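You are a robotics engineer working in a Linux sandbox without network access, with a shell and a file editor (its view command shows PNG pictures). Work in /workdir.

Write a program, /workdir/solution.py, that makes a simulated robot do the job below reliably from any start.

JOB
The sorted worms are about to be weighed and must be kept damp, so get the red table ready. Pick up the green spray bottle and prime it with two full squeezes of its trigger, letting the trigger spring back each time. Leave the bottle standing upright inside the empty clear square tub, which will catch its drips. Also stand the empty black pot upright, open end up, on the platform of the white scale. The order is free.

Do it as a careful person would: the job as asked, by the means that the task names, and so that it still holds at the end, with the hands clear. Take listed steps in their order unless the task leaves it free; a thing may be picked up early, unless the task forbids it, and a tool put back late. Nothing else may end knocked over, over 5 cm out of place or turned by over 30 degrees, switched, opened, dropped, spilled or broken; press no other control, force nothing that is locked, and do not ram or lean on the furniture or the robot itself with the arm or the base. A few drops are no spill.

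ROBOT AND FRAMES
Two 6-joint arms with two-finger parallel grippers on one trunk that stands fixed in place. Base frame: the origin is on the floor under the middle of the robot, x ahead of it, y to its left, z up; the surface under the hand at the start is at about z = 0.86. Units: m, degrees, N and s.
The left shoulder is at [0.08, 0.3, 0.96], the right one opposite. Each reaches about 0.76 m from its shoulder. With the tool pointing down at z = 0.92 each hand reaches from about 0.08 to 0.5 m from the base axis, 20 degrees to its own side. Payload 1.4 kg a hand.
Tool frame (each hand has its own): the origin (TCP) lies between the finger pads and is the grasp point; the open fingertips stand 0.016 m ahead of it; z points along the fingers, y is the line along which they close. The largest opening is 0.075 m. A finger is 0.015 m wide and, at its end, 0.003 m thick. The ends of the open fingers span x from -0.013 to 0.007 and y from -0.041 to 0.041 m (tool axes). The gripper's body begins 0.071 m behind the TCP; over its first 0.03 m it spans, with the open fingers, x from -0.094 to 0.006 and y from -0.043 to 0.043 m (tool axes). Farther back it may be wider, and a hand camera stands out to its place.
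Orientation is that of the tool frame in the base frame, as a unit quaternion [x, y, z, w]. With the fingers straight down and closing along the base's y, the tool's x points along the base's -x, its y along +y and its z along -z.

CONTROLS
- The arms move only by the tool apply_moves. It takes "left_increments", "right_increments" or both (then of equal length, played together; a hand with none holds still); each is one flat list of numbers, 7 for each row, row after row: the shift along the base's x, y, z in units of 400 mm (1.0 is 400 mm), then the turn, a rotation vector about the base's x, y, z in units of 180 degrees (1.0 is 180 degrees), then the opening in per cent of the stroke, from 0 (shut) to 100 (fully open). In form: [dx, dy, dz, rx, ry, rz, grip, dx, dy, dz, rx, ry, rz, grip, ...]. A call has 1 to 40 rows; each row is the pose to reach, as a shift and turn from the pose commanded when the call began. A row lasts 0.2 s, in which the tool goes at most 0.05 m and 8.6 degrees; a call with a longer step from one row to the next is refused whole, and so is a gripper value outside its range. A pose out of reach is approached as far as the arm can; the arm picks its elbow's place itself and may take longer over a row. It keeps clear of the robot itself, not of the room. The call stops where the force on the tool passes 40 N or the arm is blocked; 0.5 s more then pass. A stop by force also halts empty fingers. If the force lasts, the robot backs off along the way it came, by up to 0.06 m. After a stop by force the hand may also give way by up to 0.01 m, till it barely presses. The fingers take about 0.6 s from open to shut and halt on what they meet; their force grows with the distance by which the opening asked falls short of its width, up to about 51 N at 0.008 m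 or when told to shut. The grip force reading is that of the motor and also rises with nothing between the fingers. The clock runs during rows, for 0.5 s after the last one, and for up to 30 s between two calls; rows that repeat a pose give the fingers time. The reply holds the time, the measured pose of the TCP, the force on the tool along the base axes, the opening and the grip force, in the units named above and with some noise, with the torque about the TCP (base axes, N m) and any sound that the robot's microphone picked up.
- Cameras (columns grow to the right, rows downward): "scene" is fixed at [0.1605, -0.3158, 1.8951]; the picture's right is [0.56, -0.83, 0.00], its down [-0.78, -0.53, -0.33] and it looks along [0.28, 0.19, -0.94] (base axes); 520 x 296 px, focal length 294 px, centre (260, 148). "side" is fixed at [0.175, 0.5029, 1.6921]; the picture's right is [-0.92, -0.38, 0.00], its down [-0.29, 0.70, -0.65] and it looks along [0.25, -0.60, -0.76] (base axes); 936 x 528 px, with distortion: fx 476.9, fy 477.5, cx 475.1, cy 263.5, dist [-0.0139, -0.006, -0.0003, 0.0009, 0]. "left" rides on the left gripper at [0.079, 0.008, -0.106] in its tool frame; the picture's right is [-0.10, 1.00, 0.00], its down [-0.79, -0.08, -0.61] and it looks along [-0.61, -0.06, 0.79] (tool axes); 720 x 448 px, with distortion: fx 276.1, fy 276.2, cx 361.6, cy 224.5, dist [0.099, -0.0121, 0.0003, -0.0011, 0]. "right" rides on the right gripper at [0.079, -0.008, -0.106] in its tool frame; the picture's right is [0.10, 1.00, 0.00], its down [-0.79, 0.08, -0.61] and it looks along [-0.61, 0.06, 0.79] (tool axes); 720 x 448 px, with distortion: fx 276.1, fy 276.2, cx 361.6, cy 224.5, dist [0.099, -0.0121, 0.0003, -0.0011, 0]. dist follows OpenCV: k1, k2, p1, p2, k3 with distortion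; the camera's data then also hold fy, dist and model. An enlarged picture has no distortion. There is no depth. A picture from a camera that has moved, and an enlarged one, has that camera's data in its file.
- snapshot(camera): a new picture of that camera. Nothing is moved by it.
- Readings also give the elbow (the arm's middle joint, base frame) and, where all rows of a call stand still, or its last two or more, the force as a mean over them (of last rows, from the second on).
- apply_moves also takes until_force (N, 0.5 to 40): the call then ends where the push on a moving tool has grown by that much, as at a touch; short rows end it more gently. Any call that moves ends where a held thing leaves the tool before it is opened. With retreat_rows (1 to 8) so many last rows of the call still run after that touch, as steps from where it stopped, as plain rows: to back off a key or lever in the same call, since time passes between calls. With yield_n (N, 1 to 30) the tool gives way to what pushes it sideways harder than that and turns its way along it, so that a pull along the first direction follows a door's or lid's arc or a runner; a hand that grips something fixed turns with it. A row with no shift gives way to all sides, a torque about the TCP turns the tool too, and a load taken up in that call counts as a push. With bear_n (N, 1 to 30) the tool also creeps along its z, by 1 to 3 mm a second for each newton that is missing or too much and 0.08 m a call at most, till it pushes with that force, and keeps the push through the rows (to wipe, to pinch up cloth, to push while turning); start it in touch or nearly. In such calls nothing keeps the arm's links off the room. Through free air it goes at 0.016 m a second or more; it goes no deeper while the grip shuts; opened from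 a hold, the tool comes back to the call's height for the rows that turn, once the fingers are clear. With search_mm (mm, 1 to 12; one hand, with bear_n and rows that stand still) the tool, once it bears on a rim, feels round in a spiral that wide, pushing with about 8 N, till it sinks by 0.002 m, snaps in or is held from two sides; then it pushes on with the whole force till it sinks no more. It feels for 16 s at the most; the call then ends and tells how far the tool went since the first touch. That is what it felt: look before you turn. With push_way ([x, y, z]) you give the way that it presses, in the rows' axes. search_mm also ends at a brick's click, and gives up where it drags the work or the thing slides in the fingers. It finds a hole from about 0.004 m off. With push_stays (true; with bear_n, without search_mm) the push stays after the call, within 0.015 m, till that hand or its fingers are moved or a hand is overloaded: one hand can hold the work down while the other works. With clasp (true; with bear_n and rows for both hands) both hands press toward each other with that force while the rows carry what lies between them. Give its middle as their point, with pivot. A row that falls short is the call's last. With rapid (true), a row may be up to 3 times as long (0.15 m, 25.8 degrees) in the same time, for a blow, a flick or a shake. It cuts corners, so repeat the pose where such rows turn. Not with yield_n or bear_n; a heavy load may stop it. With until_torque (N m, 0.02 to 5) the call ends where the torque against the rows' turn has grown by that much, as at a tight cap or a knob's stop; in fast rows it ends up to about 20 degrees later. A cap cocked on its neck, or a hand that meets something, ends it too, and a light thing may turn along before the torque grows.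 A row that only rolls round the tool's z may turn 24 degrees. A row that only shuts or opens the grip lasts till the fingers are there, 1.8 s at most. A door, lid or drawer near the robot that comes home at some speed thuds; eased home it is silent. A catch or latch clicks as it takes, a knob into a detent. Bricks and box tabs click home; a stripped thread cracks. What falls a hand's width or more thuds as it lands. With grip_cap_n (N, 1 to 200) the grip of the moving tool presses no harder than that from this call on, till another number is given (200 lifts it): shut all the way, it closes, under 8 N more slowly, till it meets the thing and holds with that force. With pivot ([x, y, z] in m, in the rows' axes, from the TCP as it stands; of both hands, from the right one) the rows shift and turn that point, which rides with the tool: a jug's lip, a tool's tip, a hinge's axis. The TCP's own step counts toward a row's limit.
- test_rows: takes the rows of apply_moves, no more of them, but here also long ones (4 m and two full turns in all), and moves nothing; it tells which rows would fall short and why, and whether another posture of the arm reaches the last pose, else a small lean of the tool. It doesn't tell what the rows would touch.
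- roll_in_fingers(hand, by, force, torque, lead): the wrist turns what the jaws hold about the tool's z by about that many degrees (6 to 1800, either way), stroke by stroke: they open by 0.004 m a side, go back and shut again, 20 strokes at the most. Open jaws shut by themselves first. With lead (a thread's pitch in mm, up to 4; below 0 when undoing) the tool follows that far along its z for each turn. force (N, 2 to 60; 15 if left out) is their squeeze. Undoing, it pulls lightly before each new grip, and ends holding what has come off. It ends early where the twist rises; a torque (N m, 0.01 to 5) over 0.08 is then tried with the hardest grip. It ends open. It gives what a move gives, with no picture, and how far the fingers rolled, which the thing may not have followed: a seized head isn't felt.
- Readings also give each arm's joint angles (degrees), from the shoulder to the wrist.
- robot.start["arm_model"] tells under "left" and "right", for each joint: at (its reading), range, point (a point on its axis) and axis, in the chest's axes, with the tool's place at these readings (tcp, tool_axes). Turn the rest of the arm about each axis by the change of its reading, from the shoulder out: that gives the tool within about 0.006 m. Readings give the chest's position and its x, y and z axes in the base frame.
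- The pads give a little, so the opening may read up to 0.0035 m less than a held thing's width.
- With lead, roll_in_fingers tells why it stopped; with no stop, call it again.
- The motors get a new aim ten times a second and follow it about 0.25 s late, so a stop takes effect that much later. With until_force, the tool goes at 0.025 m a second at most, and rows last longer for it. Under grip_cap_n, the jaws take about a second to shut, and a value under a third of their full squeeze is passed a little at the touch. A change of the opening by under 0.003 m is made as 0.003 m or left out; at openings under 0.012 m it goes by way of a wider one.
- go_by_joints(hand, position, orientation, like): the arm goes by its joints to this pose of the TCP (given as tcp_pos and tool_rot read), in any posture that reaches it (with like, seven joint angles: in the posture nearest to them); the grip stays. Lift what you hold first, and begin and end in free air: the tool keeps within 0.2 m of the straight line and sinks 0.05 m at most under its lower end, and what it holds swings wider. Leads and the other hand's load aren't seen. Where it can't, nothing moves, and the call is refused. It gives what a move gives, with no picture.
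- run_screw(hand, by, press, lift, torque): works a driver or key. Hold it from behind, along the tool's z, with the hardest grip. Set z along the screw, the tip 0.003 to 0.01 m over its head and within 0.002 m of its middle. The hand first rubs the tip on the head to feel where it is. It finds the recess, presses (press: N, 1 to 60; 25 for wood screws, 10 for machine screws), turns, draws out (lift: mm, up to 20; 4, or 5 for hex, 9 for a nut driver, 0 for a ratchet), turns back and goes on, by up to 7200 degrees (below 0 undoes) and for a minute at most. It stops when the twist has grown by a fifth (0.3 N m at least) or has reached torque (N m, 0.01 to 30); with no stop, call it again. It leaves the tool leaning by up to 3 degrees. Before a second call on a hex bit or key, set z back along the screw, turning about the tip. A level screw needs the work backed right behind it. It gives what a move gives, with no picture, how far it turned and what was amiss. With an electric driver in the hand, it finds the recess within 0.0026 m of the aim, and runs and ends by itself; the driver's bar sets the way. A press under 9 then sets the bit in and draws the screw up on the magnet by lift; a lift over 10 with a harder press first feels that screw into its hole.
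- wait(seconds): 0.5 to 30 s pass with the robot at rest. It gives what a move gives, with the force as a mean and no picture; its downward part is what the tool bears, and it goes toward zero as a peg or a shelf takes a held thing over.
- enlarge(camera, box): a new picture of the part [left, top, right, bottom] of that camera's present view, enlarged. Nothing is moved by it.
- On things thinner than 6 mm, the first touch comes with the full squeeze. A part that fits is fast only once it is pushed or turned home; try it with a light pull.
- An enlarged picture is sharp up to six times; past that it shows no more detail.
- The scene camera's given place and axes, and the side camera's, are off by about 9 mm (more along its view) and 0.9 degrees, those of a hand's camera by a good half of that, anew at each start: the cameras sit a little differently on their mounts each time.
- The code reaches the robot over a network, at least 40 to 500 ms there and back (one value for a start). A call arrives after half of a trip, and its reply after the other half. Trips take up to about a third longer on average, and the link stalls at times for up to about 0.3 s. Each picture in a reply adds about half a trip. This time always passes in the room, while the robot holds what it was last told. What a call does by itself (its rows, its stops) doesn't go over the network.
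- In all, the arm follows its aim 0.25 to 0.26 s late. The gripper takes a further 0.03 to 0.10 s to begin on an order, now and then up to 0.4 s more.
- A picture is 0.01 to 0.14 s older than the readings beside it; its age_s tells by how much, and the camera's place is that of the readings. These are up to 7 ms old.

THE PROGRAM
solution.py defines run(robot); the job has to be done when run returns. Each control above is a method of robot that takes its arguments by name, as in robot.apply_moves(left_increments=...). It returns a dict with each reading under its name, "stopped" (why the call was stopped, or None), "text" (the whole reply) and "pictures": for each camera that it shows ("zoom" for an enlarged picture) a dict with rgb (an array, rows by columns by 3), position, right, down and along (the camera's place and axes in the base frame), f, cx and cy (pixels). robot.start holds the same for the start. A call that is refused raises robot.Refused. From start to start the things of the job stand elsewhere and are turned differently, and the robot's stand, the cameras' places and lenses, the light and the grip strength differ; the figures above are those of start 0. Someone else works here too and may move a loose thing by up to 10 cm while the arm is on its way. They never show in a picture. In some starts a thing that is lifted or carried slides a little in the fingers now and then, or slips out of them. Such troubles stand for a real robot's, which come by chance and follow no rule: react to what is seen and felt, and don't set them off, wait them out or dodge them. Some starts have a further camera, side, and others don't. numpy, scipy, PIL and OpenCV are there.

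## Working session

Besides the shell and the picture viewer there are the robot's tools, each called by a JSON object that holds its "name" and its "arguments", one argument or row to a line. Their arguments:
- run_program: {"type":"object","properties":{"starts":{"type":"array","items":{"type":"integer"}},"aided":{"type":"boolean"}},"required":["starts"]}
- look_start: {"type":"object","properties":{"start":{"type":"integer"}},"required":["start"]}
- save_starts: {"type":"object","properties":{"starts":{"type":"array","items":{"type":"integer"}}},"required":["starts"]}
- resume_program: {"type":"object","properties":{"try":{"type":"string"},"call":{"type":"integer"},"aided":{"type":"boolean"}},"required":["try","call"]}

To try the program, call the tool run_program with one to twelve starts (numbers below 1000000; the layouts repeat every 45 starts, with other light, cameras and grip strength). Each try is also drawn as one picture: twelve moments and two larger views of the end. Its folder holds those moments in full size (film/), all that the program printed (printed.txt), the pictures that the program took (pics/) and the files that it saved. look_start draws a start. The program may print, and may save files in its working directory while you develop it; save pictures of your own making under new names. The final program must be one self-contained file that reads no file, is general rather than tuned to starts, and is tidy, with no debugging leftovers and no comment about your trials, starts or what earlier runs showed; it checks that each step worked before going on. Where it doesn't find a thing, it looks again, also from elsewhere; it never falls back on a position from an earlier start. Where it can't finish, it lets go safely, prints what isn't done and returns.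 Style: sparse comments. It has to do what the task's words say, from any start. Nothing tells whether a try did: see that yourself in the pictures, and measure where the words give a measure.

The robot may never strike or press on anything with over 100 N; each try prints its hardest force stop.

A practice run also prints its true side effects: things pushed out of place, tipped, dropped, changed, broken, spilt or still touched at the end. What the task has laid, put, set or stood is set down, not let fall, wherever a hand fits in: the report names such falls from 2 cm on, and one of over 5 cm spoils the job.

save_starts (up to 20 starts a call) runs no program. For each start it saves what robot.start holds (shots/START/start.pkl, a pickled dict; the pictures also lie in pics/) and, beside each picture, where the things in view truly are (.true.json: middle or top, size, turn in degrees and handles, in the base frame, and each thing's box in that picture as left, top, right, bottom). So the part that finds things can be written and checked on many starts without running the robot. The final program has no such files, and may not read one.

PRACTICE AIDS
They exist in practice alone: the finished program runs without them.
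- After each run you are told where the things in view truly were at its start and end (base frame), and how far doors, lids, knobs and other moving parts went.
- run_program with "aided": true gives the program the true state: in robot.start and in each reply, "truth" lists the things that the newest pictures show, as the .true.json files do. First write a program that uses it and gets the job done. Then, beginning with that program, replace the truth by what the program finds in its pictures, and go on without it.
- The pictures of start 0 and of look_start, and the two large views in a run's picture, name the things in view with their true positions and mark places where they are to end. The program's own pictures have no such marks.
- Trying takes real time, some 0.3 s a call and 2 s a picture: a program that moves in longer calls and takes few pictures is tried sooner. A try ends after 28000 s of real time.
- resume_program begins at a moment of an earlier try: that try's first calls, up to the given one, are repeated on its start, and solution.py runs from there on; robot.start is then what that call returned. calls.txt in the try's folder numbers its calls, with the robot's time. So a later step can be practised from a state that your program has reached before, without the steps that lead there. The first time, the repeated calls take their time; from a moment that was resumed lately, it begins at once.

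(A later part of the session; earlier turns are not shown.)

View /workdir/view/m.jpg

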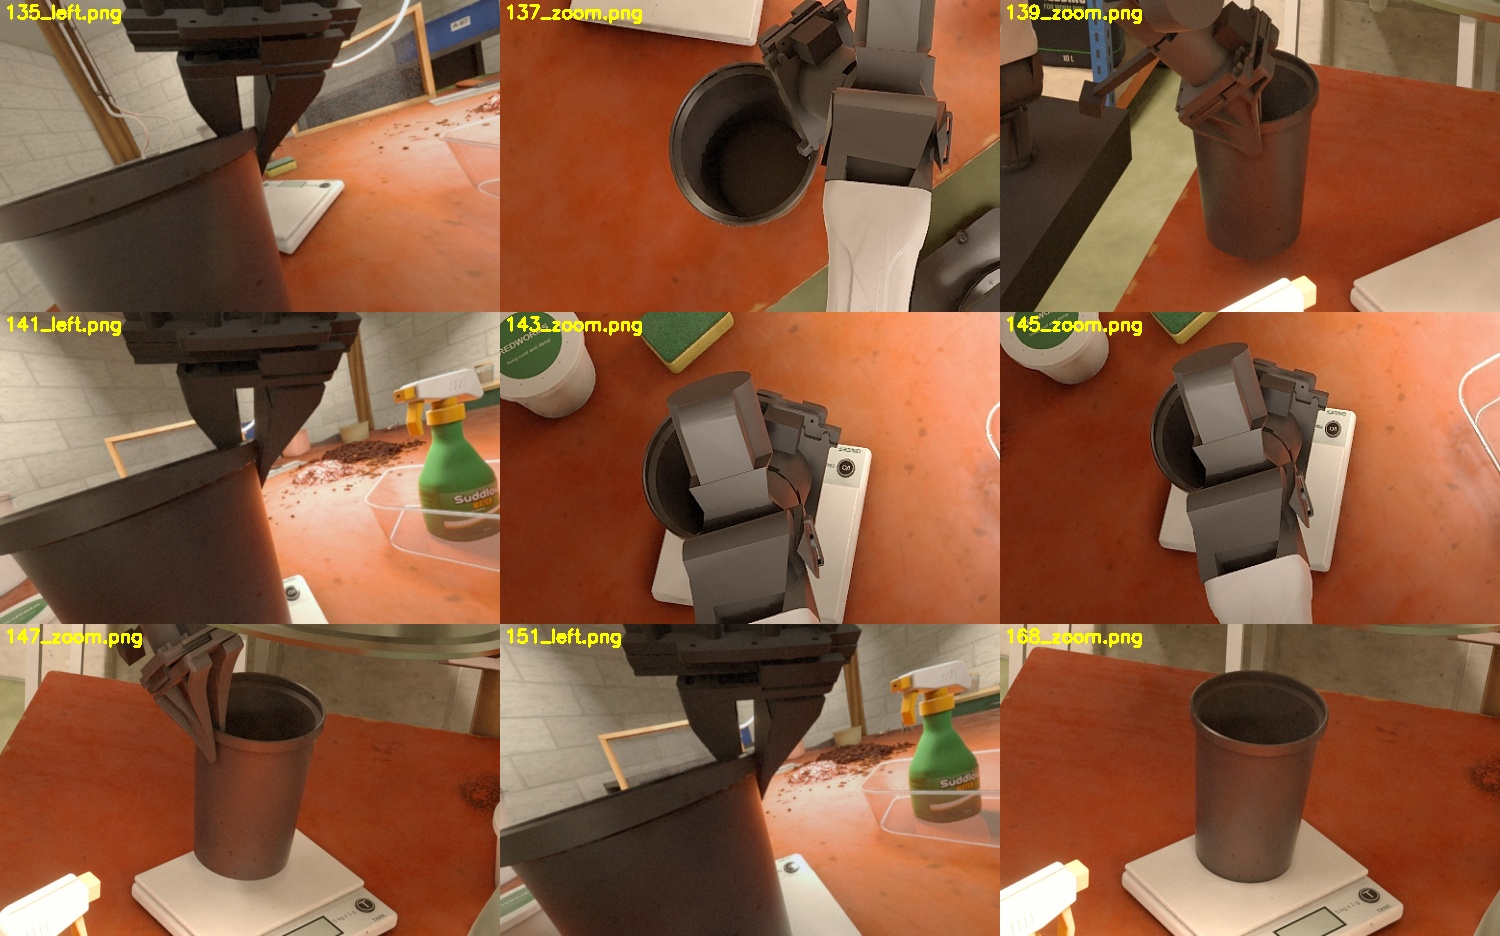

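```bash
cd /workdir && sed -n 1,135p solution.py; echo ...; grep -n "#" solution.py | grep -v "# -----" | cut -c1-170; grep -n "print(" solution.py
```

```text
"""Prime the spray bottle, stand it in the tub, and stand the pot on the scale."""
import itertools
from collections import Counter, namedtuple
from contextlib import contextmanager, suppress
from copy import copy
from operator import itemgetter

import cv2
import numpy as np
from numpy.linalg import inv, norm
from scipy.spatial import ConvexHull
from scipy.spatial.transform import Rotation

TABLE = 0.86
UP = np.array([0.0, 0.0, 1.0])
first, second = itemgetter(0), itemgetter(1)


# ---------------------------------------------------------------- geometry

def spin(axis, degrees):
    c, s = np.cos(np.radians(degrees)), np.sin(np.radians(degrees))
    return np.array({'x': [[1, 0, 0], [0, c, -s], [0, s, c]],
                     'y': [[c, 0, s], [0, 1, 0], [-s, 0, c]],
                     'z': [[c, -s, 0], [s, c, 0], [0, 0, 1]]}[axis], float)


def from_rotvec(w):
    return cv2.Rodrigues(np.array(w, float))[0]


def to_rotvec(R):
    return Rotation.from_matrix(R[:3, :3]).as_rotvec()


def frame(p=(0, 0, 0), R=np.eye(3)):
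    T = np.eye(4)
    T[:3, :3], T[:3, 3] = R, p
    return T


def standing(x, y, yaw=0.0, z=TABLE):
    return frame((x, y, z), spin('z', yaw))


def pointing(heading, pitch, roll=0.0):
    """Tool axes with the fingers along a heading, pitched below the horizontal."""
    return spin('z', heading) @ spin('y', 90 + pitch) @ spin('z', roll)


def apply(T, points):
    return np.asarray(points) @ T[:3, :3].T + T[:3, 3]


def shifted(T, by):
    return frame(T[:3, 3] + by, T[:3, :3])


def about(point, R):
    return frame(point - R @ point, R)


def offset(A, B):
    """Shift and turn (radians) that take pose A to pose B."""
    return np.r_[B[:3, 3] - A[:3, 3], to_rotvec(B[:3, :3] @ A[:3, :3].T)]


def moved(T, by):
    return frame(T[:3, 3] + by[:3], from_rotvec(by[3:]) @ T[:3, :3])


def apart(A, B):
    return norm(A[:2, 3] - B[:2, 3])


def bearing(v):
    return np.degrees(np.arctan2(v[1], v[0]))


def wrap(degrees):
    return (degrees + 180) % 360 - 180


def ramp(value, low, high):
    return np.clip((value - low) / (high - low), 0, 1)


# ---------------------------------------------------------------- pictures

ANY, GREEN, ORANGE, WHITE, DARK, GLOSSY, WIRE = range(7)


class View:
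    """A picture as an undistorted pinhole camera, with a map for each colour."""

    def __init__(self, picture, pose=None):
        rgb, self.f = np.ascontiguousarray(picture['rgb'][..., :3]), picture['f']
        self.centre = np.array([picture['cx'], picture['cy']]) - 0.5
        self.size = np.array(rgb.shape[1::-1])
        self.valid = np.pad(np.ones(self.size[::-1] - 6, np.uint8), 3)
        if picture.get('dist') is not None:
            lens, ideal = (np.array([[self.f, 0, self.centre[0]], [0, fy, self.centre[1]], [0, 0, 1]])
                           for fy in (picture.get('fy', self.f), self.f))
            distortion = np.array(picture['dist'], float)
            maps = cv2.initUndistortRectifyMap(lens, distortion, None, ideal, rgb.shape[1::-1], cv2.CV_32FC2)
            rgb, self.valid = sample(rgb, maps[0]), sample(self.valid, maps[0]) * self.valid
        self.pose = camera_pose(picture) if pose is None else pose
        self.rgb = cv2.GaussianBlur(rgb.astype(np.float32), (0, 0), 0.7)
        r, g, b = cv2.split(self.rgb + 4)
        light, green, blue = np.maximum(r, g), g / r, b / r
        yellow = green - 0.28 - 0.74 * blue
        pale = b / (r + 26)
        ridge = ramp(pale - cv2.morphologyEx(pale, cv2.MORPH_OPEN, np.ones((5, 5))), 0.012, 0.045)
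        self.maps = {
            GREEN: ramp(yellow, 0.1, 0.4) * ramp(green, 0.5, 0.9),
            ORANGE: (np.maximum(ramp(yellow, 0.03, 0.13), ramp(blue, 0.14, 0.07))
                     * ramp(r, 70, 110) * ramp(green, 1.0, 0.8) * ramp(blue, 0.5, 0.3)),
            WHITE: ramp(blue, 0.35, 0.55) * ramp(light, 55, 95) * ramp(yellow, 0.2, 0.1),
            DARK: ramp(light, 120, 50) * ramp(green, 0.28, 0.45),
            WIRE: cv2.dilate(ridge, np.ones((3, 3)))}
        self.maps[GLOSSY] = self.maps[DARK]

    def project(self, points):
        local = (points - self.pose[:3, 3]) @ self.pose[:3, :3]
        return self.centre + self.f * local[..., :2] / np.maximum(local[..., 2:], 0.01)

    def pixel(self, point):
        """The size of a pixel at a point."""
        return max((point - self.pose[:3, 3]) @ self.pose[:3, 2], 0.05) / self.f

    def inside(self, pixels):
        at = np.clip(pixels, 0, self.size - 1).astype(int)
        return self.valid[at[..., 1], at[..., 0]] > 0

    def without(self, covers):
...
216:        if colour == GLOSSY:  # near its edge it mirrors what is behind it, only darker
345:# The bottle's origin is under its neck, with the nozzle along +x.
363:LYING = frame((-0.075, 0, 0.049), spin('y', 83.8))  # the pot on its side, with the open end toward +x
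366:# The scale's origin is under the middle of its body, with the keys toward -y.
377:# The open left gripper's outline as its camera sees it, in mm of the tool frame; the right one is its mirror image.
392:# Spheres (x, y, z, radius) in the tool frame: wrist motor, camera and its rod, rail, open fingers.
400:GIVE = np.degrees(1 / np.array([80, 80, 10]))  # degrees per N m of shoulder, elbow and wrist
616:                self.send([self.aim] * 4)  # the outstretched arm takes longer to come to rest
738:        view.maps[WHITE][:] = 0.7  # against the room's walls, white tells nothing
755:# yaws and turns: the headings tried in a search and in a fit; match: the least that counts as seen;
756:# blocks (x, half x, half y, rounding, height) stand for it as an obstacle, balls when it is carried.
770:LEEWAY = 0.011  # how far a thing may slide down in the fingers
772:# pose: the tool in the thing's frame; near and far: (back, up) of the places to look from; width: the opening when it holds.
1094:# held: the thing's true place in the tool frame; seen: the place that the hand's camera gives it; origin: where it stood.
1209:                if name == 'pot':  # seen edge-on, its rim is like any level line
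1237:            unturned = frame(T[:3, 3], arm.goal[:3, :3])  # the hand does not follow a turning thing into its neighbour
1285:        if T is None or apply(inv(T), arm.pose[:3, 3])[2] > pivot[2] + LEEWAY:  # it may have slid down onto the table
1412:        self.load.arm.misses.append(self.load.arm.pose)  # so that a turn that gains nothing is not repeated
1506:            print('Setback:', setback)
1510:        print('Not found:', ', '.join(sorted(job.lost)))
1512:    print('Not done: ' + ', '.join(undone) if undone else 'The job is done.')
```

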